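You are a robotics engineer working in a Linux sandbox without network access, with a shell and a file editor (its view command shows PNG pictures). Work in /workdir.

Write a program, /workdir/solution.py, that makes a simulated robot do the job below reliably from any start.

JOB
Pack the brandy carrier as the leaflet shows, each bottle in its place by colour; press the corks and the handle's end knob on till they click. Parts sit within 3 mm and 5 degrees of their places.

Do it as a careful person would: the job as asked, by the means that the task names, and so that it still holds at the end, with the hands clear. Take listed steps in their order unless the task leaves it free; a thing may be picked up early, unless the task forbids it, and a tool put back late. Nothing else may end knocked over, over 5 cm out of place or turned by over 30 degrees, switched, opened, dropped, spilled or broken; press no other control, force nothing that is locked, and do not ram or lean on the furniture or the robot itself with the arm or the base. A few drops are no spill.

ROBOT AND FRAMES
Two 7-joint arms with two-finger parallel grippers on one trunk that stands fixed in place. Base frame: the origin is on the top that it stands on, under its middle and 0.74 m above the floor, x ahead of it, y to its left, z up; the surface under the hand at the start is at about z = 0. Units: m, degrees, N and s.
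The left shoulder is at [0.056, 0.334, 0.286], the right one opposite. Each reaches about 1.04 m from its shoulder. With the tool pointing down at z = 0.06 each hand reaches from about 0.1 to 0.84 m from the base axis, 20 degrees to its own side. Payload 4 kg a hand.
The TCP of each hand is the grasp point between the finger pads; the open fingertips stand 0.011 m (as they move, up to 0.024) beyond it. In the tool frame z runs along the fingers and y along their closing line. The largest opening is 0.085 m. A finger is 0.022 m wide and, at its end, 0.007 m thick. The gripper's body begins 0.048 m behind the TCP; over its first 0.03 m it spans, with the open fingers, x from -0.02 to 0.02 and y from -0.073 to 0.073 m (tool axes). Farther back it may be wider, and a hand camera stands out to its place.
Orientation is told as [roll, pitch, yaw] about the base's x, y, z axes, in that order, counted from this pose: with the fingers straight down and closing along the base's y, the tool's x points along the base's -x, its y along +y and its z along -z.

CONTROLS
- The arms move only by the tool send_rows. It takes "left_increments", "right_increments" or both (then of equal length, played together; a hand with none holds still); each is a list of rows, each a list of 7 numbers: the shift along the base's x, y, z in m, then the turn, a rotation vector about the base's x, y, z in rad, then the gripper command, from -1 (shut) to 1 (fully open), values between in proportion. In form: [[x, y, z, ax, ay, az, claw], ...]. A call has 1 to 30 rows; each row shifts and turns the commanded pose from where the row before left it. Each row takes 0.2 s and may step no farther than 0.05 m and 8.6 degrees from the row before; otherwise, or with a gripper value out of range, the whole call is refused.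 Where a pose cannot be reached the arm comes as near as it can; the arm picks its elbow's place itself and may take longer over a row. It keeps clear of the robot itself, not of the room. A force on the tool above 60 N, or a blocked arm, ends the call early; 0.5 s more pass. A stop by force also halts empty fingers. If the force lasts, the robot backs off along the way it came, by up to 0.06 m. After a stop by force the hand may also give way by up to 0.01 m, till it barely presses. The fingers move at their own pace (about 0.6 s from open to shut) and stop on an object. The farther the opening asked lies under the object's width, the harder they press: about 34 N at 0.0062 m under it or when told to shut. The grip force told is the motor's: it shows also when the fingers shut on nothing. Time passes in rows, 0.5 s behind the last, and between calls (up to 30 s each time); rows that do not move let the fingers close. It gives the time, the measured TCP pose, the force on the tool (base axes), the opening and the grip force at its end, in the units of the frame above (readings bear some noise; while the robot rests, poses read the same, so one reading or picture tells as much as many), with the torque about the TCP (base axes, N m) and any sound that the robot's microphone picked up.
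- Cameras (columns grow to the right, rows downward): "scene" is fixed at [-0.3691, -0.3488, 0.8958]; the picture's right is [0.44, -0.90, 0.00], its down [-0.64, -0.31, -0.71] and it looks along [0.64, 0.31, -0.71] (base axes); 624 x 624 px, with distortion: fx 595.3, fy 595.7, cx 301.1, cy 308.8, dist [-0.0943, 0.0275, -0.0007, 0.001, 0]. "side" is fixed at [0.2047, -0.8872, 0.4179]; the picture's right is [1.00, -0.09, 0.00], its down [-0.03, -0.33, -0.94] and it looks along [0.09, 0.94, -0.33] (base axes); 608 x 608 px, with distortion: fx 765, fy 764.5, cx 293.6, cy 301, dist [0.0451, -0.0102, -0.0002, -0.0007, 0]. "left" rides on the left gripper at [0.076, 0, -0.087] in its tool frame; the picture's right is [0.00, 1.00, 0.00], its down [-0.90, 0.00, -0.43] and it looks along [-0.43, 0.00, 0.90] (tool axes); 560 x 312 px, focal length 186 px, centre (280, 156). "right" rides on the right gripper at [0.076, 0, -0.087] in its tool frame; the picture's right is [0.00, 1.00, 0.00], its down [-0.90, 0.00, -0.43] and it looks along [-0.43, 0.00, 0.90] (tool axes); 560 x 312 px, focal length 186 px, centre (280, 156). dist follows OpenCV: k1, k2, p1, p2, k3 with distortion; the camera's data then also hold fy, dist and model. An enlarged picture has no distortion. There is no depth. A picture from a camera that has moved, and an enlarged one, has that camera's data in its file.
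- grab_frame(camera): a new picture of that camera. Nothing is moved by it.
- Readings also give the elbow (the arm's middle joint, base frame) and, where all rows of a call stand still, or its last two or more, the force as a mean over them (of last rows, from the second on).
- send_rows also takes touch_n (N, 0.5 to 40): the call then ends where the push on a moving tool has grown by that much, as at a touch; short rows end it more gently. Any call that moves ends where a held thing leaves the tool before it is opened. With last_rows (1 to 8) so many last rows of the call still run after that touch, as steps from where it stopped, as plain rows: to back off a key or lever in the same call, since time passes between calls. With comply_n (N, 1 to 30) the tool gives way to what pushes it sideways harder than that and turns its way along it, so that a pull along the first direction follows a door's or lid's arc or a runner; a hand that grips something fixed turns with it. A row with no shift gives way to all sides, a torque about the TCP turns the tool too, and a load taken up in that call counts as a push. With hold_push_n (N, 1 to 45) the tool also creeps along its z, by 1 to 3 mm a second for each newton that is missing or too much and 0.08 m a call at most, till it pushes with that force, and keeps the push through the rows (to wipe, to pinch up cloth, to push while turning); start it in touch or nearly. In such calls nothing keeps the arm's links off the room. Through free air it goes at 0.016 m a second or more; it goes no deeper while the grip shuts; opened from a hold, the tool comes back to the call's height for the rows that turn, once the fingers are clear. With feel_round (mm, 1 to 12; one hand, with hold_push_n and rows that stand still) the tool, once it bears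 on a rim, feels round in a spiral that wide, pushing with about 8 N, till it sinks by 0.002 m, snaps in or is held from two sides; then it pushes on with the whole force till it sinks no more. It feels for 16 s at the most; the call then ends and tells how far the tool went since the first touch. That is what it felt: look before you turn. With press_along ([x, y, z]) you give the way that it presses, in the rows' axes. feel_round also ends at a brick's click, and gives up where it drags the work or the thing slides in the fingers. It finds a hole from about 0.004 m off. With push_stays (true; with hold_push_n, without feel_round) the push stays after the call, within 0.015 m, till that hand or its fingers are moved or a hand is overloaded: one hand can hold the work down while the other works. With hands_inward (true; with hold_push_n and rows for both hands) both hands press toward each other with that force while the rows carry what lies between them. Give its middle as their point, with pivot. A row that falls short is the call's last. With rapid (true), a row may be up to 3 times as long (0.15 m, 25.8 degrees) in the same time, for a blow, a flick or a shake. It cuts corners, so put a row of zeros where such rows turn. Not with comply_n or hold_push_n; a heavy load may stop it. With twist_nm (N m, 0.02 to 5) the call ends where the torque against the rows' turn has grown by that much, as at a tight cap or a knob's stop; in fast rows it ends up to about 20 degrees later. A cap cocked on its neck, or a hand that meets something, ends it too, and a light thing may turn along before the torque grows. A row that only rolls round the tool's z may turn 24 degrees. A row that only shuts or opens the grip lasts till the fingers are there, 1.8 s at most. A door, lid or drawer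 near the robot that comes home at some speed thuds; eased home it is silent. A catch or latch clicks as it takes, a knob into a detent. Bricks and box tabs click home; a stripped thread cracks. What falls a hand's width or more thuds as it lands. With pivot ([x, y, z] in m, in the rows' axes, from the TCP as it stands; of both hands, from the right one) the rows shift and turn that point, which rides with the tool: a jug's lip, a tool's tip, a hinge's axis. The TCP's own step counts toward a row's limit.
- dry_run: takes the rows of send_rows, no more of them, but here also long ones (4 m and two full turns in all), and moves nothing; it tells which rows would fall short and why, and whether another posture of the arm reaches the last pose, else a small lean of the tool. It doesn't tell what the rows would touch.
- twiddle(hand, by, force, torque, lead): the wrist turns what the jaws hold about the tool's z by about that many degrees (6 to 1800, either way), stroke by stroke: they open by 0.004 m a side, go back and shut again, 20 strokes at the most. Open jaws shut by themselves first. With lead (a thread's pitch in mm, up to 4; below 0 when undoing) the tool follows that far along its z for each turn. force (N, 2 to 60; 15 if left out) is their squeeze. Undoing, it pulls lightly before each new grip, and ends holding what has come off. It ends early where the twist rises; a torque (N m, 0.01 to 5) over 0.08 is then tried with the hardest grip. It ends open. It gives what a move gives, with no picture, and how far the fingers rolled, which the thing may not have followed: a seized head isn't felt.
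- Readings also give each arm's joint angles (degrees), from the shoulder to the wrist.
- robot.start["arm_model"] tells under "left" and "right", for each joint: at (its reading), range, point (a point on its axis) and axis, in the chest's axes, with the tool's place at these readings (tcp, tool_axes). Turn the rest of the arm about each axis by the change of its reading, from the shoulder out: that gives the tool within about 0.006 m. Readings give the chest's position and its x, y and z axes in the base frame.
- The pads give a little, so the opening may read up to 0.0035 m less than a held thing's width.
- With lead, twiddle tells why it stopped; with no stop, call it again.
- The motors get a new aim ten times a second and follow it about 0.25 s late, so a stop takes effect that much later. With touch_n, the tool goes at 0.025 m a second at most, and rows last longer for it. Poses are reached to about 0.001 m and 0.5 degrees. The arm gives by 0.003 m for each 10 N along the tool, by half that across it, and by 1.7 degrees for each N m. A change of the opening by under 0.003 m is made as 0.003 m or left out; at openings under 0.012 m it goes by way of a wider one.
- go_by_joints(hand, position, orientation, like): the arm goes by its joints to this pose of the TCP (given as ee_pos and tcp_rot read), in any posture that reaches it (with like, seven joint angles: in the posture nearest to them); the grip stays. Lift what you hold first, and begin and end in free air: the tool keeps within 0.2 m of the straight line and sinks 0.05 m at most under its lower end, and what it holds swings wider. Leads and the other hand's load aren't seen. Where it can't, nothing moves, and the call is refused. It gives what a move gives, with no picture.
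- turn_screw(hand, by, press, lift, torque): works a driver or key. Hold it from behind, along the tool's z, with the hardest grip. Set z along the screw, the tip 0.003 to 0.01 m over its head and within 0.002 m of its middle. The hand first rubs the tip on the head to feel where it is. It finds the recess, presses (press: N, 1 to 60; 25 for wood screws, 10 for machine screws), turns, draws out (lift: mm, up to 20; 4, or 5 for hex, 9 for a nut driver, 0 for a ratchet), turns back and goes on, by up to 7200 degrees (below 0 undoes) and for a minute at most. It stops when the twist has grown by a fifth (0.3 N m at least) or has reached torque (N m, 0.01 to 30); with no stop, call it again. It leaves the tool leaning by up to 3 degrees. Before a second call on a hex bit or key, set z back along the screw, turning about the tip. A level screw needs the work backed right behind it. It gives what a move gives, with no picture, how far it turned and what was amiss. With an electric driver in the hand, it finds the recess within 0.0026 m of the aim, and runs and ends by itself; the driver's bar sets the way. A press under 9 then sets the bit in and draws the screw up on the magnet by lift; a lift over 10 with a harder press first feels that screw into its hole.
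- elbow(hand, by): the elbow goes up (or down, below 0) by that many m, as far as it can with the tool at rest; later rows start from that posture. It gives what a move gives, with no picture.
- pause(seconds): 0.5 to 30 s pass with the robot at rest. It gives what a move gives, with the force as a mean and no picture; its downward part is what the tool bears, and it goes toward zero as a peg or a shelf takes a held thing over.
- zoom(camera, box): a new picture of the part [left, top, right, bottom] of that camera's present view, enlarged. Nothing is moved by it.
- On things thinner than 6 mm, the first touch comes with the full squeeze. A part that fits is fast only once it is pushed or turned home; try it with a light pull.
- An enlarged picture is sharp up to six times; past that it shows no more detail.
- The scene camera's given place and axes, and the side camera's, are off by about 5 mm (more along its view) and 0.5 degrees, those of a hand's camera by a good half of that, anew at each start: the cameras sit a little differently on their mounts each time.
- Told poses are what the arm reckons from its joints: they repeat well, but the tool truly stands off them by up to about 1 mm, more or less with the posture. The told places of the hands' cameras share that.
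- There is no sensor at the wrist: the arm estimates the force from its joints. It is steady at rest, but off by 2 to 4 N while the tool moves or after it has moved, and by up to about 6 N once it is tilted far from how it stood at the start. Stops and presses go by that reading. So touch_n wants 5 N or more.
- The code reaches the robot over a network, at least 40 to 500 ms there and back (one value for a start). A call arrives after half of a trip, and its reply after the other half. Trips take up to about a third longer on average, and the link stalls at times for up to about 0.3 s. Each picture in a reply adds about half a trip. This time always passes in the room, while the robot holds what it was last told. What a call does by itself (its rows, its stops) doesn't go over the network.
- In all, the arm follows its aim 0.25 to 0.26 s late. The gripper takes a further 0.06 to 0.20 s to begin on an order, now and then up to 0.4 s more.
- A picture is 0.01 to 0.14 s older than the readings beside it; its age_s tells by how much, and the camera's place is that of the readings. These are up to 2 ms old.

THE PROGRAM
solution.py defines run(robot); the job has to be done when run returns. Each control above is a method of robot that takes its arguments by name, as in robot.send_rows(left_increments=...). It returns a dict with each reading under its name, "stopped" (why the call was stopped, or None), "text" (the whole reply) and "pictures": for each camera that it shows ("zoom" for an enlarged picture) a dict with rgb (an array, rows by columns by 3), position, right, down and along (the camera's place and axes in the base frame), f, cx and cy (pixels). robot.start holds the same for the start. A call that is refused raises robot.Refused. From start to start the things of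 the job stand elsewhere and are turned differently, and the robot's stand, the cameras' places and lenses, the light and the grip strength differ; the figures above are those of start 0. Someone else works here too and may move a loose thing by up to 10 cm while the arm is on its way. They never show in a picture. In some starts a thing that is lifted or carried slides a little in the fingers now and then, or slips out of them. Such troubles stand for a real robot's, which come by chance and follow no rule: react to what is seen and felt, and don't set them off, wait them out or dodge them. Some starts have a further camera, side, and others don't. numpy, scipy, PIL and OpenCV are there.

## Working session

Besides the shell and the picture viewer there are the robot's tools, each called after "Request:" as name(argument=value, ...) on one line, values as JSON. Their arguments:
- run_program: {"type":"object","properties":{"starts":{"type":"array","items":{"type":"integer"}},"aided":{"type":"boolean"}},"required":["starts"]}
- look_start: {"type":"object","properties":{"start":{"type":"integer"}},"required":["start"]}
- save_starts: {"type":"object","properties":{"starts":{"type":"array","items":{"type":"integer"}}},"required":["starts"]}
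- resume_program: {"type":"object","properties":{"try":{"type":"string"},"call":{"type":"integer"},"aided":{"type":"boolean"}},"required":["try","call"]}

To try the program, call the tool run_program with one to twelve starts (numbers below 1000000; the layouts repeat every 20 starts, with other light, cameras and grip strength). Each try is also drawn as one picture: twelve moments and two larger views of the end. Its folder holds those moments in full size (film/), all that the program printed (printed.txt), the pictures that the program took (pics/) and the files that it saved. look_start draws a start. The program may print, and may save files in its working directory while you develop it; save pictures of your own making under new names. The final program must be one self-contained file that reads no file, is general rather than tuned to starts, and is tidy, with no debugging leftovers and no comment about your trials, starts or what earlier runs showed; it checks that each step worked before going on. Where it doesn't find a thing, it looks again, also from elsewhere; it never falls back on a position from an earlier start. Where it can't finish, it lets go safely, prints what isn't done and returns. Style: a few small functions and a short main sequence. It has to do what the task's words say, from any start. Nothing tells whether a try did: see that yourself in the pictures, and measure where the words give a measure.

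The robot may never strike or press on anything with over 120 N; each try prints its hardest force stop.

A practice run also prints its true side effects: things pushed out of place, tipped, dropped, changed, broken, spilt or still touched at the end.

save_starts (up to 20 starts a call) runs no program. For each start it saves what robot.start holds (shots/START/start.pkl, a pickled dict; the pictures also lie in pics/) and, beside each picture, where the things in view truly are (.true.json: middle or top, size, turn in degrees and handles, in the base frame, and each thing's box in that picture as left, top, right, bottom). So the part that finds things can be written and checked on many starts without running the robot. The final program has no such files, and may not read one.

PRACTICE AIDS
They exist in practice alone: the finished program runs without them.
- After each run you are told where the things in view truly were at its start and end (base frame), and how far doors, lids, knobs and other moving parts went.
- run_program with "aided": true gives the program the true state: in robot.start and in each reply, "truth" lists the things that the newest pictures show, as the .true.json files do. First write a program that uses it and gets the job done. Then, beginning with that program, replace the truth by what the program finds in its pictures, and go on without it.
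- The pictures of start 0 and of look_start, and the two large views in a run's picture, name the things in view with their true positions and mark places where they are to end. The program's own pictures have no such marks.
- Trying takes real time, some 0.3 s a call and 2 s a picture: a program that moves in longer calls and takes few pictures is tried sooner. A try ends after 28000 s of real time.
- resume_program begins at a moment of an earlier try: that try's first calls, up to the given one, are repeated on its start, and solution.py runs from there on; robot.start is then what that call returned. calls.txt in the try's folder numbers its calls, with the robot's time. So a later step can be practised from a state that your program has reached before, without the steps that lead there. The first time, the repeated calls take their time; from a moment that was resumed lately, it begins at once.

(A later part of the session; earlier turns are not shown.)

Request:
run_program(starts=[362,379,369,373,360,361,363,365,367,371,364,368], aided=true)

```text
start 362: the program ran to its end; ended at 1307 s after 369 calls; force stops 1, the hardest at 64 N; side effects: none; picture: runs/024_start362/film.png
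truly, at the start (base frame, m): bottle carrier middle [0.379, 0.031, 0.085], turned -92.0 degrees; divider card middle [0.42, -0.125, 0.029], turned 0.0 degrees; divider card middle [0.42, -0.175, 0.029], turned 0.0 degrees; plum brandy bottle middle [0.431, 0.362, 0.059], turned 115.0 degrees; quince brandy bottle middle [0.288, 0.35, 0.059], turned 172.0 degrees; sage brandy bottle middle [0.305, 0.203, 0.059], turned 36.0 degrees; cherry liqueur bottle middle [0.34, 0.285, 0.059], turned -75.0 degrees; walnut liqueur bottle middle [0.444, 0.195, 0.059], turned 112.0 degrees; fig brandy bottle middle [0.173, 0.273, 0.059], turned -71.0 degrees; handle rod middle [0.501, -0.25, 0.026], turned 0.0 degrees; cork middle [0.638, -0.167, 0.013], turned -155.0 degrees; cork middle [0.134, -0.212, 0.013], turned 26.0 degrees; cork middle [0.499, -0.021, 0.013], turned -110.0 degrees; cork middle [0.191, -0.218, 0.013], turned -26.0 degrees; cork middle [0.331, -0.277, 0.013], turned -113.0 degrees; cork middle [0.221, 0.093, 0.013], turned 17.0 degrees
truly, at the end (base frame, m): bottle carrier middle [0.345, 0.064, 0.085], turned -90.0 degrees; divider card middle [0.345, 0.086, 0.033], turned 1.0 degrees; divider card middle [0.345, 0.042, 0.033], turned 180.0 degrees; plum brandy bottle middle [0.431, 0.362, 0.059], turned 115.0 degrees; quince brandy bottle middle [0.288, 0.35, 0.059], turned 172.0 degrees; sage brandy bottle middle [0.305, 0.203, 0.059], turned 36.0 degrees; cherry liqueur bottle middle [0.34, 0.285, 0.059], turned -75.0 degrees; walnut liqueur bottle middle [0.444, 0.195, 0.059], turned 112.0 degrees; fig brandy bottle middle [0.173, 0.273, 0.059], turned -71.0 degrees; handle rod middle [0.501, -0.25, 0.026], turned 0.0 degrees; cork middle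 [0.638, -0.167, 0.013], turned -155.0 degrees; cork middle [0.134, -0.212, 0.013], turned 26.0 degrees; cork middle [0.499, -0.021, 0.013], turned -110.0 degrees; cork middle [0.191, -0.218, 0.013], turned -26.0 degrees; cork middle [0.331, -0.277, 0.013], turned -113.0 degrees; cork middle [0.221, 0.093, 0.013], turned 17.0 degrees
Trouble: the carrier is not where it was
Trouble: the right hand stopped on its way: stopped in row 5 (x): INDUCED drop
Trouble: the right hand stopped on its way: stopped in row 4 (right hand): the force on the tool passed its limit at 64 N (the readings are from after the stop); the commanded pose is now the measured one
Trouble: the right hand stopped on its way: stopped in row 7 (x): INDUCED drop

start 379: the program ran to its end; ended at 1114 s after 349 calls; force stops 1, the hardest at 74 N; side effects: none; picture: runs/024_start379/film.png
truly, at the start (base frame, m): bottle carrier middle [0.402, 0.104, 0.085], turned -74.0 degrees; divider card middle [0.42, -0.125, 0.029], turned 0.0 degrees; divider card middle [0.42, -0.175, 0.029], turned 0.0 degrees; plum brandy bottle middle [0.427, 0.43, 0.059], turned -6.0 degrees; quince brandy bottle middle [0.082, 0.238, 0.059], turned 57.0 degrees; sage brandy bottle middle [0.239, 0.204, 0.059], turned -132.0 degrees; cherry liqueur bottle middle [0.347, 0.353, 0.059], turned -46.0 degrees; walnut liqueur bottle middle [0.415, 0.254, 0.059], turned -93.0 degrees; fig brandy bottle middle [0.233, 0.275, 0.059], turned -80.0 degrees; handle rod middle [0.501, -0.25, 0.026], turned 0.0 degrees; cork middle [0.235, -0.288, 0.013], turned 55.0 degrees; cork middle [0.252, 0.045, 0.013], turned -139.0 degrees; cork middle [0.163, 0.117, 0.013], turned -4.0 degrees; cork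 middle [0.411, -0.049, 0.013], turned -146.0 degrees; cork middle [0.265, -0.024, 0.013], turned -107.0 degrees; cork middle [0.603, -0.074, 0.013], turned -62.0 degrees
truly, at the end (base frame, m): bottle carrier middle [0.364, 0.112, 0.085], turned -87.0 degrees; divider card middle [0.363, 0.134, 0.033], turned -177.0 degrees; divider card middle [0.365, 0.089, 0.033], turned 2.0 degrees; plum brandy bottle middle [0.427, 0.43, 0.059], turned -6.0 degrees; quince brandy bottle middle [0.082, 0.238, 0.059], turned 57.0 degrees; sage brandy bottle middle [0.239, 0.204, 0.059], turned -132.0 degrees; cherry liqueur bottle middle [0.347, 0.353, 0.059], turned -46.0 degrees; walnut liqueur bottle middle [0.415, 0.254, 0.059], turned -93.0 degrees; fig brandy bottle middle [0.233, 0.275, 0.059], turned -80.0 degrees; handle rod middle [0.501, -0.25, 0.026], turned 0.0 degrees; cork middle [0.235, -0.288, 0.013], turned 55.0 degrees; cork middle [0.252, 0.045, 0.013], turned -139.0 degrees; cork middle [0.163, 0.117, 0.013], turned -4.0 degrees; cork middle [0.411, -0.049, 0.013], turned -146.0 degrees; cork middle [0.265, -0.024, 0.013], turned -107.0 degrees; cork middle [0.603, -0.074, 0.013], turned -62.0 degrees
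Trouble: the right hand stopped on its way: stopped in row 5 (x): INDUCED drop
Trouble: the right hand stopped on its way: stopped in row 19 (right hand): the force on the tool passed its limit at 74 N (the readings are from after the stop); the commanded pose is now the measured one
Trouble: the right hand stopped on its way: stopped in row 6 (x): INDUCED drop

start 369: the program ran to its end; ended at 1004 s after 323 calls; force stops 0; side effects: none; picture: runs/024_start369/film.png
truly, at the start (base frame, m): bottle carrier middle [0.363, -0.068, 0.085], turned -145.0 degrees; divider card middle [0.42, -0.275, 0.029], turned 0.0 degrees; divider card middle [0.42, -0.325, 0.029], turned 0.0 degrees; plum brandy bottle middle [0.416, 0.283, 0.059], turned -47.0 degrees; quince brandy bottle middle [0.138, 0.22, 0.059], turned 121.0 degrees; sage brandy bottle middle [0.297, 0.11, 0.059], turned -9.0 degrees; cherry liqueur bottle middle [0.467, 0.136, 0.059], turned 9.0 degrees; walnut liqueur bottle middle [0.426, 0.061, 0.059], turned -88.0 degrees; fig brandy bottle middle [0.124, 0.004, 0.059], turned 126.0 degrees; handle rod middle [0.501, -0.4, 0.026], turned 0.0 degrees; cork middle [0.566, -0.254, 0.013], turned -138.0 degrees; cork middle [0.213, -0.104, 0.013], turned -14.0 degrees; cork middle [0.558, -0.327, 0.013], turned 96.0 degrees; cork middle [0.283, -0.203, 0.013], turned 96.0 degrees; cork middle [0.563, -0.044, 0.013], turned -13.0 degrees; cork middle [0.197, -0.316, 0.013], turned 159.0 degrees
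truly, at the end (base frame, m): bottle carrier middle [0.387, -0.086, 0.085], turned -91.0 degrees; divider card middle [0.388, -0.064, 0.033], turned 0.0 degrees; divider card middle [0.387, -0.108, 0.033], turned 178.0 degrees; plum brandy bottle middle [0.416, 0.283, 0.059], turned -47.0 degrees; quince brandy bottle middle [0.138, 0.22, 0.059], turned 121.0 degrees; sage brandy bottle middle [0.297, 0.11, 0.059], turned -9.0 degrees; cherry liqueur bottle middle [0.467, 0.136, 0.059], turned 9.0 degrees; walnut liqueur bottle middle [0.426, 0.061, 0.059], turned -88.0 degrees; fig brandy bottle middle [0.124, 0.004, 0.059], turned 126.0 degrees; handle rod middle [0.501, -0.4, 0.026], turned 0.0 degrees; cork middle [0.566, -0.254, 0.013], turned -138.0 degrees; cork middle [0.213, -0.104, 0.013], turned -14.0 degrees; cork middle [0.558, -0.327, 0.013], turned 96.0 degrees; cork middle [0.283, -0.203, 0.013], turned 96.0 degrees; cork middle [0.563, -0.044, 0.013], turned -13.0 degrees; cork middle [0.197, -0.316, 0.013], turned 159.0 degrees
Trouble: the right hand stopped on its way: stopped in row 8 (x): INDUCED drop
Trouble: the left hand stopped on its way: stopped in row 6 (x): INDUCED drop

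start 373: the program ran to its end; ended at 1380 s after 408 calls; force stops 0; side effects: none; picture: runs/024_start373/film.png
truly, at the start (base frame, m): bottle carrier middle [0.405, -0.129, 0.085], turned 15.0 degrees; divider card middle [0.42, -0.275, 0.029], turned 0.0 degrees; divider card middle [0.42, -0.325, 0.029], turned 0.0 degrees; plum brandy bottle middle [0.478, 0.231, 0.059], turned -141.0 degrees; quince brandy bottle middle [0.21, 0.283, 0.059], turned -151.0 degrees; sage brandy bottle middle [0.177, -0.068, 0.059], turned -148.0 degrees; cherry liqueur bottle middle [0.367, 0.107, 0.059], turned -80.0 degrees; walnut liqueur bottle middle [0.469, 0.006, 0.059], turned 71.0 degrees; fig brandy bottle middle [0.226, 0.074, 0.059], turned -23.0 degrees; handle rod middle [0.501, -0.4, 0.026], turned 0.0 degrees; cork middle [0.276, -0.106, 0.013], turned -9.0 degrees; cork middle [0.619, -0.256, 0.013], turned 82.0 degrees; cork middle [0.377, -0.225, 0.013], turned 97.0 degrees; cork middle [0.249, -0.175, 0.013], turned -179.0 degrees; cork middle [0.431, -0.4, 0.013], turned 121.0 degrees; cork middle [0.239, -0.389, 0.013], turned -18.0 degrees
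truly, at the end (base frame, m): bottle carrier middle [0.382, -0.099, 0.085], turned -91.0 degrees; divider card middle [0.383, -0.077, 0.033], turned 0.0 degrees; divider card middle [0.393, -0.369, 0.01], turned -1.0 degrees; plum brandy bottle middle [0.478, 0.231, 0.059], turned -141.0 degrees; quince brandy bottle middle [0.21, 0.283, 0.059], turned -151.0 degrees; sage brandy bottle middle [0.177, -0.068, 0.059], turned -148.0 degrees; cherry liqueur bottle middle [0.367, 0.107, 0.059], turned -80.0 degrees; walnut liqueur bottle middle [0.469, 0.006, 0.059], turned 71.0 degrees; fig brandy bottle middle [0.226, 0.074, 0.059], turned -23.0 degrees; handle rod middle [0.501, -0.399, 0.026], turned -180.0 degrees; cork middle [0.276, -0.106, 0.013], turned -9.0 degrees; cork middle [0.619, -0.256, 0.013], turned 82.0 degrees; cork middle [0.377, -0.225, 0.013], turned 97.0 degrees; cork middle [0.249, -0.175, 0.013], turned -179.0 degrees; cork middle [0.431, -0.4, 0.013], turned 121.0 degrees; cork middle [0.239, -0.389, 0.013], turned -18.0 degrees
Trouble: the right hand stopped on its way: stopped in row 4 (x): INDUCED drop
Trouble: there is no room round the right card
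Trouble: there is no room round the right card
Trouble: there is no room round the right card
Trouble: there is no room round the right card
Trouble: there is no room round the right card
Trouble: there is no room round the right card
Trouble: there is no room round the right card

start 360: the program ran to its end; ended at 1340 s after 424 calls; force stops 0; side effects: none; picture: runs/024_start360/film.png
truly, at the start (base frame, m): bottle carrier middle [0.213, 0.096, 0.085], turned -72.0 degrees; divider card middle [0.32, -0.075, 0.029], turned 0.0 degrees; divider card middle [0.32, -0.125, 0.029], turned 0.0 degrees; plum brandy bottle middle [0.33, 0.452, 0.059], turned -128.0 degrees; quince brandy bottle middle [0.243, 0.439, 0.059], turned 46.0 degrees; sage brandy bottle middle [0.101, 0.204, 0.059], turned 18.0 degrees; cherry liqueur bottle middle [0.347, 0.353, 0.059], turned -63.0 degrees; walnut liqueur bottle middle [0.393, 0.147, 0.059], turned -49.0 degrees; fig brandy bottle middle [0.183, 0.306, 0.059], turned -41.0 degrees; handle rod middle [0.401, -0.2, 0.026], turned 0.0 degrees; cork middle [0.062, 0.08, 0.013], turned 35.0 degrees; cork middle [0.272, -0.03, 0.013], turned -87.0 degrees; cork middle [0.377, -0.368, 0.013], turned 68.0 degrees; cork middle [0.396, 0.058, 0.013], turned -163.0 degrees; cork middle [0.257, -0.235, 0.013], turned -28.0 degrees; cork middle [0.066, -0.065, 0.013], turned 93.0 degrees
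truly, at the end (base frame, m): bottle carrier middle [0.622, -0.181, 0.085], turned -86.0 degrees; divider card middle [0.621, -0.159, 0.033], turned 5.0 degrees; divider card middle [0.623, -0.204, 0.033], turned 3.0 degrees; plum brandy bottle middle [0.33, 0.452, 0.059], turned -128.0 degrees; quince brandy bottle middle [0.243, 0.439, 0.059], turned 46.0 degrees; sage brandy bottle middle [0.101, 0.204, 0.059], turned 18.0 degrees; cherry liqueur bottle middle [0.347, 0.353, 0.059], turned -63.0 degrees; walnut liqueur bottle middle [0.393, 0.147, 0.059], turned -49.0 degrees; fig brandy bottle middle [0.183, 0.306, 0.059], turned -41.0 degrees; handle rod middle [0.401, -0.2, 0.026], turned 0.0 degrees; cork middle [0.062, 0.08, 0.013], turned 35.0 degrees; cork middle [0.272, -0.03, 0.013], turned -87.0 degrees; cork middle [0.377, -0.368, 0.013], turned 68.0 degrees; cork middle [0.396, 0.058, 0.013], turned -163.0 degrees; cork middle [0.257, -0.235, 0.013], turned -28.0 degrees; cork middle [0.066, -0.065, 0.013], turned 93.0 degrees
Trouble: the right hand stopped on its way: stopped in row 6 (x): INDUCED drop
Trouble: the left hand stopped on its way: stopped in row 8 (x): INDUCED drop
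Trouble: the right hand stopped on its way: stopped in row 3 (right hand): the held thing left the tool; the commanded pose is now the measured one
Trouble: the right card does not go in

start 361: the program ran to its end; ended at 1504 s after 424 calls; force stops 0; side effects: none; picture: runs/024_start361/film.png
truly, at the start (base frame, m): bottle carrier middle [0.262, 0.061, 0.085], turned 1.0 degrees; divider card middle [0.42, -0.125, 0.029], turned 0.0 degrees; divider card middle [0.42, -0.175, 0.029], turned 0.0 degrees; plum brandy bottle middle [0.497, 0.393, 0.059], turned -100.0 degrees; quince brandy bottle middle [0.34, 0.437, 0.059], turned 61.0 degrees; sage brandy bottle middle [0.3, 0.277, 0.059], turned 66.0 degrees; cherry liqueur bottle middle [0.446, 0.201, 0.059], turned -24.0 degrees; walnut liqueur bottle middle [0.439, 0.121, 0.059], turned 165.0 degrees; fig brandy bottle middle [0.386, 0.289, 0.059], turned 158.0 degrees; handle rod middle [0.501, -0.25, 0.026], turned 0.0 degrees; cork middle [0.415, 0.064, 0.013], turned -16.0 degrees; cork middle [0.286, 0.185, 0.013], turned -36.0 degrees; cork middle [0.381, -0.269, 0.013], turned -155.0 degrees; cork middle [0.368, -0.022, 0.013], turned 112.0 degrees; cork middle [0.091, -0.117, 0.013], turned -156.0 degrees; cork middle [0.327, -0.38, 0.013], turned -126.0 degrees
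truly, at the end (base frame, m): bottle carrier middle [0.282, 0.04, 0.085], turned -91.0 degrees; divider card middle [0.283, 0.063, 0.033], turned -1.0 degrees; divider card middle [0.424, -0.243, 0.002], turned 0.0 degrees; plum brandy bottle middle [0.497, 0.393, 0.059], turned -100.0 degrees; quince brandy bottle middle [0.34, 0.437, 0.059], turned 61.0 degrees; sage brandy bottle middle [0.3, 0.277, 0.059], turned 66.0 degrees; cherry liqueur bottle middle [0.446, 0.201, 0.059], turned -24.0 degrees; walnut liqueur bottle middle [0.439, 0.121, 0.059], turned 165.0 degrees; fig brandy bottle middle [0.386, 0.289, 0.059], turned 158.0 degrees; handle rod middle [0.501, -0.25, 0.026], turned 0.0 degrees; cork middle [0.415, 0.064, 0.013], turned -16.0 degrees; cork middle [0.286, 0.185, 0.013], turned -36.0 degrees; cork middle [0.382, -0.277, 0.013], turned -156.0 degrees; cork middle [0.368, -0.022, 0.013], turned 112.0 degrees; cork middle [0.091, -0.117, 0.013], turned -156.0 degrees; cork middle [0.327, -0.38, 0.013], turned -126.0 degrees
Trouble: the right hand stopped on its way: stopped in row 3 (x): INDUCED drop
Trouble: the fingers do not get round the right card
Trouble: the fingers do not get round the right card
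Trouble: the fingers do not get round the right card
Trouble: the fingers do not get round the right card
Trouble: the fingers do not get round the right card
Trouble: the fingers do not get round the right card
Trouble: the fingers do not get round the right card

start 363: the program ran to its end; ended at 1441 s after 445 calls; force stops 0; side effects: none; picture: runs/024_start363/film.png
truly, at the start (base frame, m): bottle carrier middle [0.329, 0.155, 0.085], turned -155.0 degrees; divider card middle [0.42, -0.025, 0.029], turned 0.0 degrees; divider card middle [0.42, -0.075, 0.029], turned 0.0 degrees; plum brandy bottle middle [0.323, 0.603, 0.059], turned -24.0 degrees; quince brandy bottle middle [0.137, 0.416, 0.059], turned -145.0 degrees; sage brandy bottle middle [0.244, 0.335, 0.059], turned 12.0 degrees; cherry liqueur bottle middle [0.414, 0.466, 0.059], turned -15.0 degrees; walnut liqueur bottle middle [0.434, 0.272, 0.059], turned -11.0 degrees; fig brandy bottle middle [0.426, 0.372, 0.059], turned -36.0 degrees; handle rod middle [0.501, -0.15, 0.026], turned 0.0 degrees; cork middle [0.302, -0.216, 0.013], turned 44.0 degrees; cork middle [0.346, -0.143, 0.013], turned -164.0 degrees; cork middle [0.493, 0.094, 0.013], turned -153.0 degrees; cork middle [0.408, -0.211, 0.013], turned 120.0 degrees; cork middle [0.143, 0.04, 0.013], turned 135.0 degrees; cork middle [0.12, -0.151, 0.013], turned 126.0 degrees
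truly, at the end (base frame, m): bottle carrier middle [0.359, 0.139, 0.085], turned -91.0 degrees; divider card middle [0.359, 0.161, 0.033], turned 0.0 degrees; divider card middle [0.359, 0.116, 0.033], turned 179.0 degrees; plum brandy bottle middle [0.323, 0.603, 0.059], turned -24.0 degrees; quince brandy bottle middle [0.137, 0.416, 0.059], turned -145.0 degrees; sage brandy bottle middle [0.244, 0.335, 0.059], turned 12.0 degrees; cherry liqueur bottle middle [0.414, 0.466, 0.059], turned -15.0 degrees; walnut liqueur bottle middle [0.434, 0.272, 0.059], turned -11.0 degrees; fig brandy bottle middle [0.426, 0.372, 0.059], turned -36.0 degrees; handle rod middle [0.501, -0.15, 0.026], turned 0.0 degrees; cork middle [0.302, -0.216, 0.013], turned 44.0 degrees; cork middle [0.346, -0.143, 0.013], turned -164.0 degrees; cork middle [0.493, 0.094, 0.013], turned -153.0 degrees; cork middle [0.408, -0.211, 0.013], turned 120.0 degrees; cork middle [0.143, 0.04, 0.013], turned 135.0 degrees; cork middle [0.12, -0.151, 0.013], turned 126.0 degrees
Trouble: the left hand stopped on its way: stopped in row 4 (x): INDUCED drop
Trouble: the right hand stopped on its way: stopped in row 8 (x): INDUCED drop
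Trouble: the right card is not where it was
Trouble: the right card is not where it was

start 365: the program ran to its end; ended at 844 s after 276 calls; force stops 0; side effects: none; picture: runs/024_start365/film.png
truly, at the start (base frame, m): bottle carrier middle [0.212, 0.055, 0.085], turned 78.0 degrees; divider card middle [0.37, -0.175, 0.029], turned 0.0 degrees; divider card middle [0.37, -0.225, 0.029], turned 0.0 degrees; plum brandy bottle middle [0.351, 0.329, 0.059], turned 10.0 degrees; quince brandy bottle middle [0.24, 0.388, 0.059], turned -64.0 degrees; sage brandy bottle middle [0.096, 0.07, 0.059], turned 3.0 degrees; cherry liqueur bottle middle [0.392, 0.215, 0.059], turned -3.0 degrees; walnut liqueur bottle middle [0.425, 0.151, 0.059], turned 114.0 degrees; fig brandy bottle middle [0.255, 0.216, 0.059], turned -129.0 degrees; handle rod middle [0.451, -0.3, 0.026], turned 0.0 degrees; cork middle [0.329, -0.313, 0.013], turned 126.0 degrees; cork middle [0.336, 0.07, 0.013], turned -23.0 degrees; cork middle [0.078, -0.148, 0.013], turned 88.0 degrees; cork middle [0.419, 0.049, 0.013], turned 103.0 degrees; cork middle [0.08, -0.035, 0.013], turned 105.0 degrees; cork middle [0.345, -0.034, 0.013], turned 122.0 degrees
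truly, at the end (base frame, m): bottle carrier middle [0.531, 0.001, 0.085], turned -89.0 degrees; divider card middle [0.53, -0.021, 0.033], turned -180.0 degrees; divider card middle [0.53, 0.023, 0.033], turned -178.0 degrees; plum brandy bottle middle [0.351, 0.329, 0.059], turned 10.0 degrees; quince brandy bottle middle [0.24, 0.388, 0.059], turned -64.0 degrees; sage brandy bottle middle [0.096, 0.07, 0.059], turned 3.0 degrees; cherry liqueur bottle middle [0.392, 0.215, 0.059], turned -3.0 degrees; walnut liqueur bottle middle [0.425, 0.151, 0.059], turned 114.0 degrees; fig brandy bottle middle [0.255, 0.216, 0.059], turned -129.0 degrees; handle rod middle [0.451, -0.3, 0.026], turned 0.0 degrees; cork middle [0.329, -0.313, 0.013], turned 126.0 degrees; cork middle [0.336, 0.07, 0.013], turned -23.0 degrees; cork middle [0.078, -0.148, 0.013], turned 88.0 degrees; cork middle [0.419, 0.049, 0.013], turned 103.0 degrees; cork middle [0.08, -0.035, 0.013], turned 105.0 degrees; cork middle [0.345, -0.034, 0.013], turned 122.0 degrees
Trouble: the carrier is not where it was
Trouble: the left hand stopped on its way: stopped in row 4 (x): INDUCED drop
Trouble: the right hand stopped on its way: stopped in row 6 (x): INDUCED drop

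start 367: the program ran to its end; ended at 4454 s after 1080 calls; force stops 0; side effects: none; picture: runs/024_start367/film.png
truly, at the start (base frame, m): bottle carrier middle [0.387, -0.005, 0.085], turned 85.0 degrees; divider card middle [0.42, -0.175, 0.029], turned 0.0 degrees; divider card middle [0.42, -0.225, 0.029], turned 0.0 degrees; plum brandy bottle middle [0.495, 0.333, 0.059], turned -107.0 degrees; quince brandy bottle middle [0.299, 0.37, 0.059], turned 107.0 degrees; sage brandy bottle middle [0.213, 0.028, 0.059], turned -16.0 degrees; cherry liqueur bottle middle [0.469, 0.258, 0.059], turned -106.0 degrees; walnut liqueur bottle middle [0.452, 0.119, 0.059], turned -137.0 degrees; fig brandy bottle middle [0.304, 0.134, 0.059], turned 84.0 degrees; handle rod middle [0.501, -0.3, 0.026], turned 0.0 degrees; cork middle [0.655, -0.116, 0.013], turned 143.0 degrees; cork middle [0.109, -0.146, 0.013], turned 140.0 degrees; cork middle [0.582, -0.181, 0.013], turned -112.0 degrees; cork middle [0.5, -0.075, 0.013], turned 115.0 degrees; cork middle [0.265, -0.065, 0.013], turned -53.0 degrees; cork middle [0.419, -0.361, 0.013], turned 45.0 degrees
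truly, at the end (base frame, m): bottle carrier middle [0.321, 0.24, 0.085], turned -90.0 degrees; divider card middle [0.32, 0.262, 0.033], turned 1.0 degrees; divider card middle [0.339, 0.041, 0.002], turned -1.0 degrees; plum brandy bottle middle [0.495, 0.333, 0.059], turned -107.0 degrees; quince brandy bottle middle [0.299, 0.37, 0.059], turned 107.0 degrees; sage brandy bottle middle [0.213, 0.028, 0.059], turned -16.0 degrees; cherry liqueur bottle middle [0.469, 0.258, 0.059], turned -106.0 degrees; walnut liqueur bottle middle [0.452, 0.119, 0.059], turned -137.0 degrees; fig brandy bottle middle [0.304, 0.134, 0.059], turned 84.0 degrees; handle rod middle [0.501, -0.3, 0.026], turned 0.0 degrees; cork middle [0.655, -0.116, 0.013], turned 143.0 degrees; cork middle [0.109, -0.146, 0.013], turned 140.0 degrees; cork middle [0.582, -0.181, 0.013], turned -112.0 degrees; cork middle [0.5, -0.075, 0.013], turned 115.0 degrees; cork middle [0.265, -0.065, 0.013], turned -53.0 degrees; cork middle [0.419, -0.361, 0.013], turned 45.0 degrees
Trouble: the right hand stopped on its way: stopped in row 9 (x): INDUCED drop
Trouble: no hold suits the right card
Trouble: no hold suits the right card
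Trouble: no hold suits the right card
Trouble: no hold suits the right card
Trouble: no hold suits the right card
Trouble: no hold suits the right card
Trouble: no hold suits the right card

start 371: the program ran to its end; ended at 1622 s after 533 calls; force stops 0; side effects: none; picture: runs/024_start371/film.png
truly, at the start (base frame, m): bottle carrier middle [0.362, 0.057, 0.085], turned -94.0 degrees; divider card middle [0.42, -0.125, 0.029], turned 0.0 degrees; divider card middle [0.42, -0.175, 0.029], turned 0.0 degrees; plum brandy bottle middle [0.467, 0.342, 0.059], turned 101.0 degrees; quince brandy bottle middle [0.328, 0.498, 0.059], turned 23.0 degrees; sage brandy bottle middle [0.329, 0.249, 0.059], turned -152.0 degrees; cherry liqueur bottle middle [0.368, 0.334, 0.059], turned -56.0 degrees; walnut liqueur bottle middle [0.433, 0.261, 0.059], turned -170.0 degrees; fig brandy bottle middle [0.198, 0.275, 0.059], turned 94.0 degrees; handle rod middle [0.501, -0.25, 0.026], turned 0.0 degrees; cork middle [0.207, 0.088, 0.013], turned 118.0 degrees; cork middle [0.454, -0.018, 0.013], turned -134.0 degrees; cork middle [0.335, -0.273, 0.013], turned -44.0 degrees; cork middle [0.485, 0.114, 0.013], turned -72.0 degrees; cork middle [0.537, -0.019, 0.013], turned 87.0 degrees; cork middle [0.152, -0.216, 0.013], turned 75.0 degrees
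truly, at the end (base frame, m): bottle carrier middle [0.311, 0.092, 0.085], turned -84.0 degrees; divider card middle [0.308, 0.114, 0.033], turned -174.0 degrees; divider card middle [0.315, 0.07, 0.064], turned -175.0 degrees; plum brandy bottle middle [0.467, 0.342, 0.059], turned 101.0 degrees; quince brandy bottle middle [0.328, 0.498, 0.059], turned 23.0 degrees; sage brandy bottle middle [0.329, 0.249, 0.059], turned -152.0 degrees; cherry liqueur bottle middle [0.368, 0.334, 0.059], turned -56.0 degrees; walnut liqueur bottle middle [0.433, 0.261, 0.059], turned -170.0 degrees; fig brandy bottle middle [0.198, 0.275, 0.059], turned 94.0 degrees; handle rod middle [0.501, -0.25, 0.026], turned 0.0 degrees; cork middle [0.207, 0.088, 0.013], turned 118.0 degrees; cork middle [0.454, -0.018, 0.013], turned -134.0 degrees; cork middle [0.335, -0.273, 0.013], turned -44.0 degrees; cork middle [0.485, 0.114, 0.013], turned -72.0 degrees; cork middle [0.537, -0.019, 0.013], turned 87.0 degrees; cork middle [0.152, -0.216, 0.013], turned 75.0 degrees
Trouble: the right hand stopped on its way: stopped in row 6 (x): INDUCED drop
Trouble: the left card does not go in
Trouble: the right hand stopped on its way: stopped in row 9 (right hand): the held thing left the tool; the commanded pose is now the measured one
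Trouble: the right hand stopped on its way: stopped in row 6 (right hand): the held thing left the tool; the commanded pose is now the measured one
Trouble: the right hand stopped on its way: stopped in row 8 (x): INDUCED drop
Trouble: the right hand stopped on its way: stopped in row 4 (right hand): the held thing left the tool; the commanded pose is now the measured one
Trouble: the right hand stopped on its way: stopped in row 21 (right hand): the held thing left the tool; the commanded pose is now the measured one
Trouble: the right card is not to be seen
Trouble: the right card is not to be seen
Trouble: the right card is not to be seen

start 364: the program ran to its end; ended at 1966 s after 570 calls; force stops 0; side effects: none; picture: runs/024_start364/film.png
truly, at the start (base frame, m): bottle carrier middle [0.287, 0.117, 0.085], turned 75.0 degrees; divider card middle [0.42, -0.075, 0.029], turned 0.0 degrees; divider card middle [0.42, -0.125, 0.029], turned 0.0 degrees; plum brandy bottle middle [0.455, 0.439, 0.059], turned -137.0 degrees; quince brandy bottle middle [0.208, 0.362, 0.059], turned -132.0 degrees; sage brandy bottle middle [0.217, 0.282, 0.059], turned -82.0 degrees; cherry liqueur bottle middle [0.505, 0.255, 0.059], turned -106.0 degrees; walnut liqueur bottle middle [0.525, 0.352, 0.059], turned -156.0 degrees; fig brandy bottle middle [0.304, 0.268, 0.059], turned -79.0 degrees; handle rod middle [0.501, -0.2, 0.026], turned 0.0 degrees; cork middle [0.163, -0.041, 0.013], turned -98.0 degrees; cork middle [0.252, -0.237, 0.013], turned 26.0 degrees; cork middle [0.162, -0.197, 0.013], turned 44.0 degrees; cork middle [0.383, -0.243, 0.013], turned 144.0 degrees; cork middle [0.435, 0.069, 0.013], turned -18.0 degrees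; cork middle [0.345, -0.041, 0.013], turned -85.0 degrees
truly, at the end (base frame, m): bottle carrier middle [0.35, 0.128, 0.085], turned -85.0 degrees; divider card middle [0.348, 0.151, 0.033], turned 5.0 degrees; divider card middle [0.351, 0.106, 0.033], turned 4.0 degrees; plum brandy bottle middle [0.455, 0.439, 0.059], turned -137.0 degrees; quince brandy bottle middle [0.208, 0.362, 0.059], turned -132.0 degrees; sage brandy bottle middle [0.217, 0.282, 0.059], turned -82.0 degrees; cherry liqueur bottle middle [0.505, 0.255, 0.059], turned -106.0 degrees; walnut liqueur bottle middle [0.525, 0.352, 0.059], turned -156.0 degrees; fig brandy bottle middle [0.304, 0.268, 0.059], turned -79.0 degrees; handle rod middle [0.501, -0.2, 0.026], turned 0.0 degrees; cork middle [0.163, -0.041, 0.013], turned -98.0 degrees; cork middle [0.252, -0.237, 0.013], turned 26.0 degrees; cork middle [0.162, -0.197, 0.013], turned 44.0 degrees; cork middle [0.383, -0.243, 0.013], turned 144.0 degrees; cork middle [0.435, 0.069, 0.013], turned -18.0 degrees; cork middle [0.345, -0.041, 0.013], turned -85.0 degrees
Trouble: the right hand stopped on its way: stopped in row 8 (x): INDUCED drop
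Trouble: the right hand stopped on its way: stopped in row 6 (right hand): the held thing left the tool; the commanded pose is now the measured one
Trouble: the right hand stopped on its way: stopped in row 5 (x): INDUCED drop
Trouble: the left hand stopped on its way: stopped in row 8 (left hand): the held thing left the tool; the commanded pose is now the measured one
Trouble: the right card is not where it was

start 368: the program ran to its end; ended at 763 s after 241 calls; force stops 0; side effects: none; picture: runs/024_start368/film.png
truly, at the start (base frame, m): bottle carrier middle [0.278, -0.016, 0.085], turned 76.0 degrees; divider card middle [0.32, -0.175, 0.029], turned 0.0 degrees; divider card middle [0.32, -0.225, 0.029], turned 0.0 degrees; plum brandy bottle middle [0.356, 0.388, 0.059], turned -177.0 degrees; quince brandy bottle middle [0.234, 0.419, 0.059], turned 135.0 degrees; sage brandy bottle middle [0.292, 0.199, 0.059], turned -23.0 degrees; cherry liqueur bottle middle [0.318, 0.307, 0.059], turned -30.0 degrees; walnut liqueur bottle middle [0.386, 0.167, 0.059], turned 90.0 degrees; fig brandy bottle middle [0.159, 0.122, 0.059], turned 96.0 degrees; handle rod middle [0.401, -0.3, 0.026], turned 0.0 degrees; cork middle [0.009, -0.093, 0.013], turned 87.0 degrees; cork middle [0.197, -0.279, 0.013], turned -15.0 degrees; cork middle [0.122, -0.03, 0.013], turned 115.0 degrees; cork middle [0.498, -0.224, 0.013], turned 168.0 degrees; cork middle [0.181, -0.023, 0.013], turned 22.0 degrees; cork middle [0.374, -0.015, 0.013], turned -59.0 degrees
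truly, at the end (base frame, m): bottle carrier middle [0.549, -0.063, 0.085], turned -90.0 degrees; divider card middle [0.549, -0.085, 0.033], turned -1.0 degrees; divider card middle [0.549, -0.04, 0.033], turned 1.0 degrees; plum brandy bottle middle [0.356, 0.388, 0.059], turned -177.0 degrees; quince brandy bottle middle [0.234, 0.419, 0.059], turned 135.0 degrees; sage brandy bottle middle [0.292, 0.199, 0.059], turned -23.0 degrees; cherry liqueur bottle middle [0.318, 0.307, 0.059], turned -30.0 degrees; walnut liqueur bottle middle [0.386, 0.167, 0.059], turned 90.0 degrees; fig brandy bottle middle [0.159, 0.122, 0.059], turned 96.0 degrees; handle rod middle [0.401, -0.3, 0.026], turned 0.0 degrees; cork middle [0.009, -0.093, 0.013], turned 87.0 degrees; cork middle [0.197, -0.279, 0.013], turned -15.0 degrees; cork middle [0.122, -0.03, 0.013], turned 115.0 degrees; cork middle [0.498, -0.224, 0.013], turned 168.0 degrees; cork middle [0.181, -0.023, 0.013], turned 22.0 degrees; cork middle [0.374, -0.015, 0.013], turned -59.0 degrees
Trouble: the right hand stopped on its way: stopped in row 5 (x): INDUCED drop
Trouble: the right hand stopped on its way: stopped in row 3 (x): INDUCED drop
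```

```bash
cd /workdir; ls; cat build.sh; ./build.sh final; wc -l solution.py; grep -n -i -E "hook|open\(|imwrite|pickle|stress|debug|truth" solution.py | head
```

```text
build.sh
dev
pics
runs
shots
solution.py
src
src_v1
src_v3
src_v4
src_v5
src_v6
src_v6c
src_v7
src_v7slot
start0
tmp
#!/bin/bash
cd /workdir
cat src/p*.py > solution.py
[ "$1" = final ] || cat dev/hooks.py >> solution.py
python3 -c "import ast;ast.parse(open('solution.py').read())" && wc -l solution.py
1401 solution.py
1401 solution.py
```

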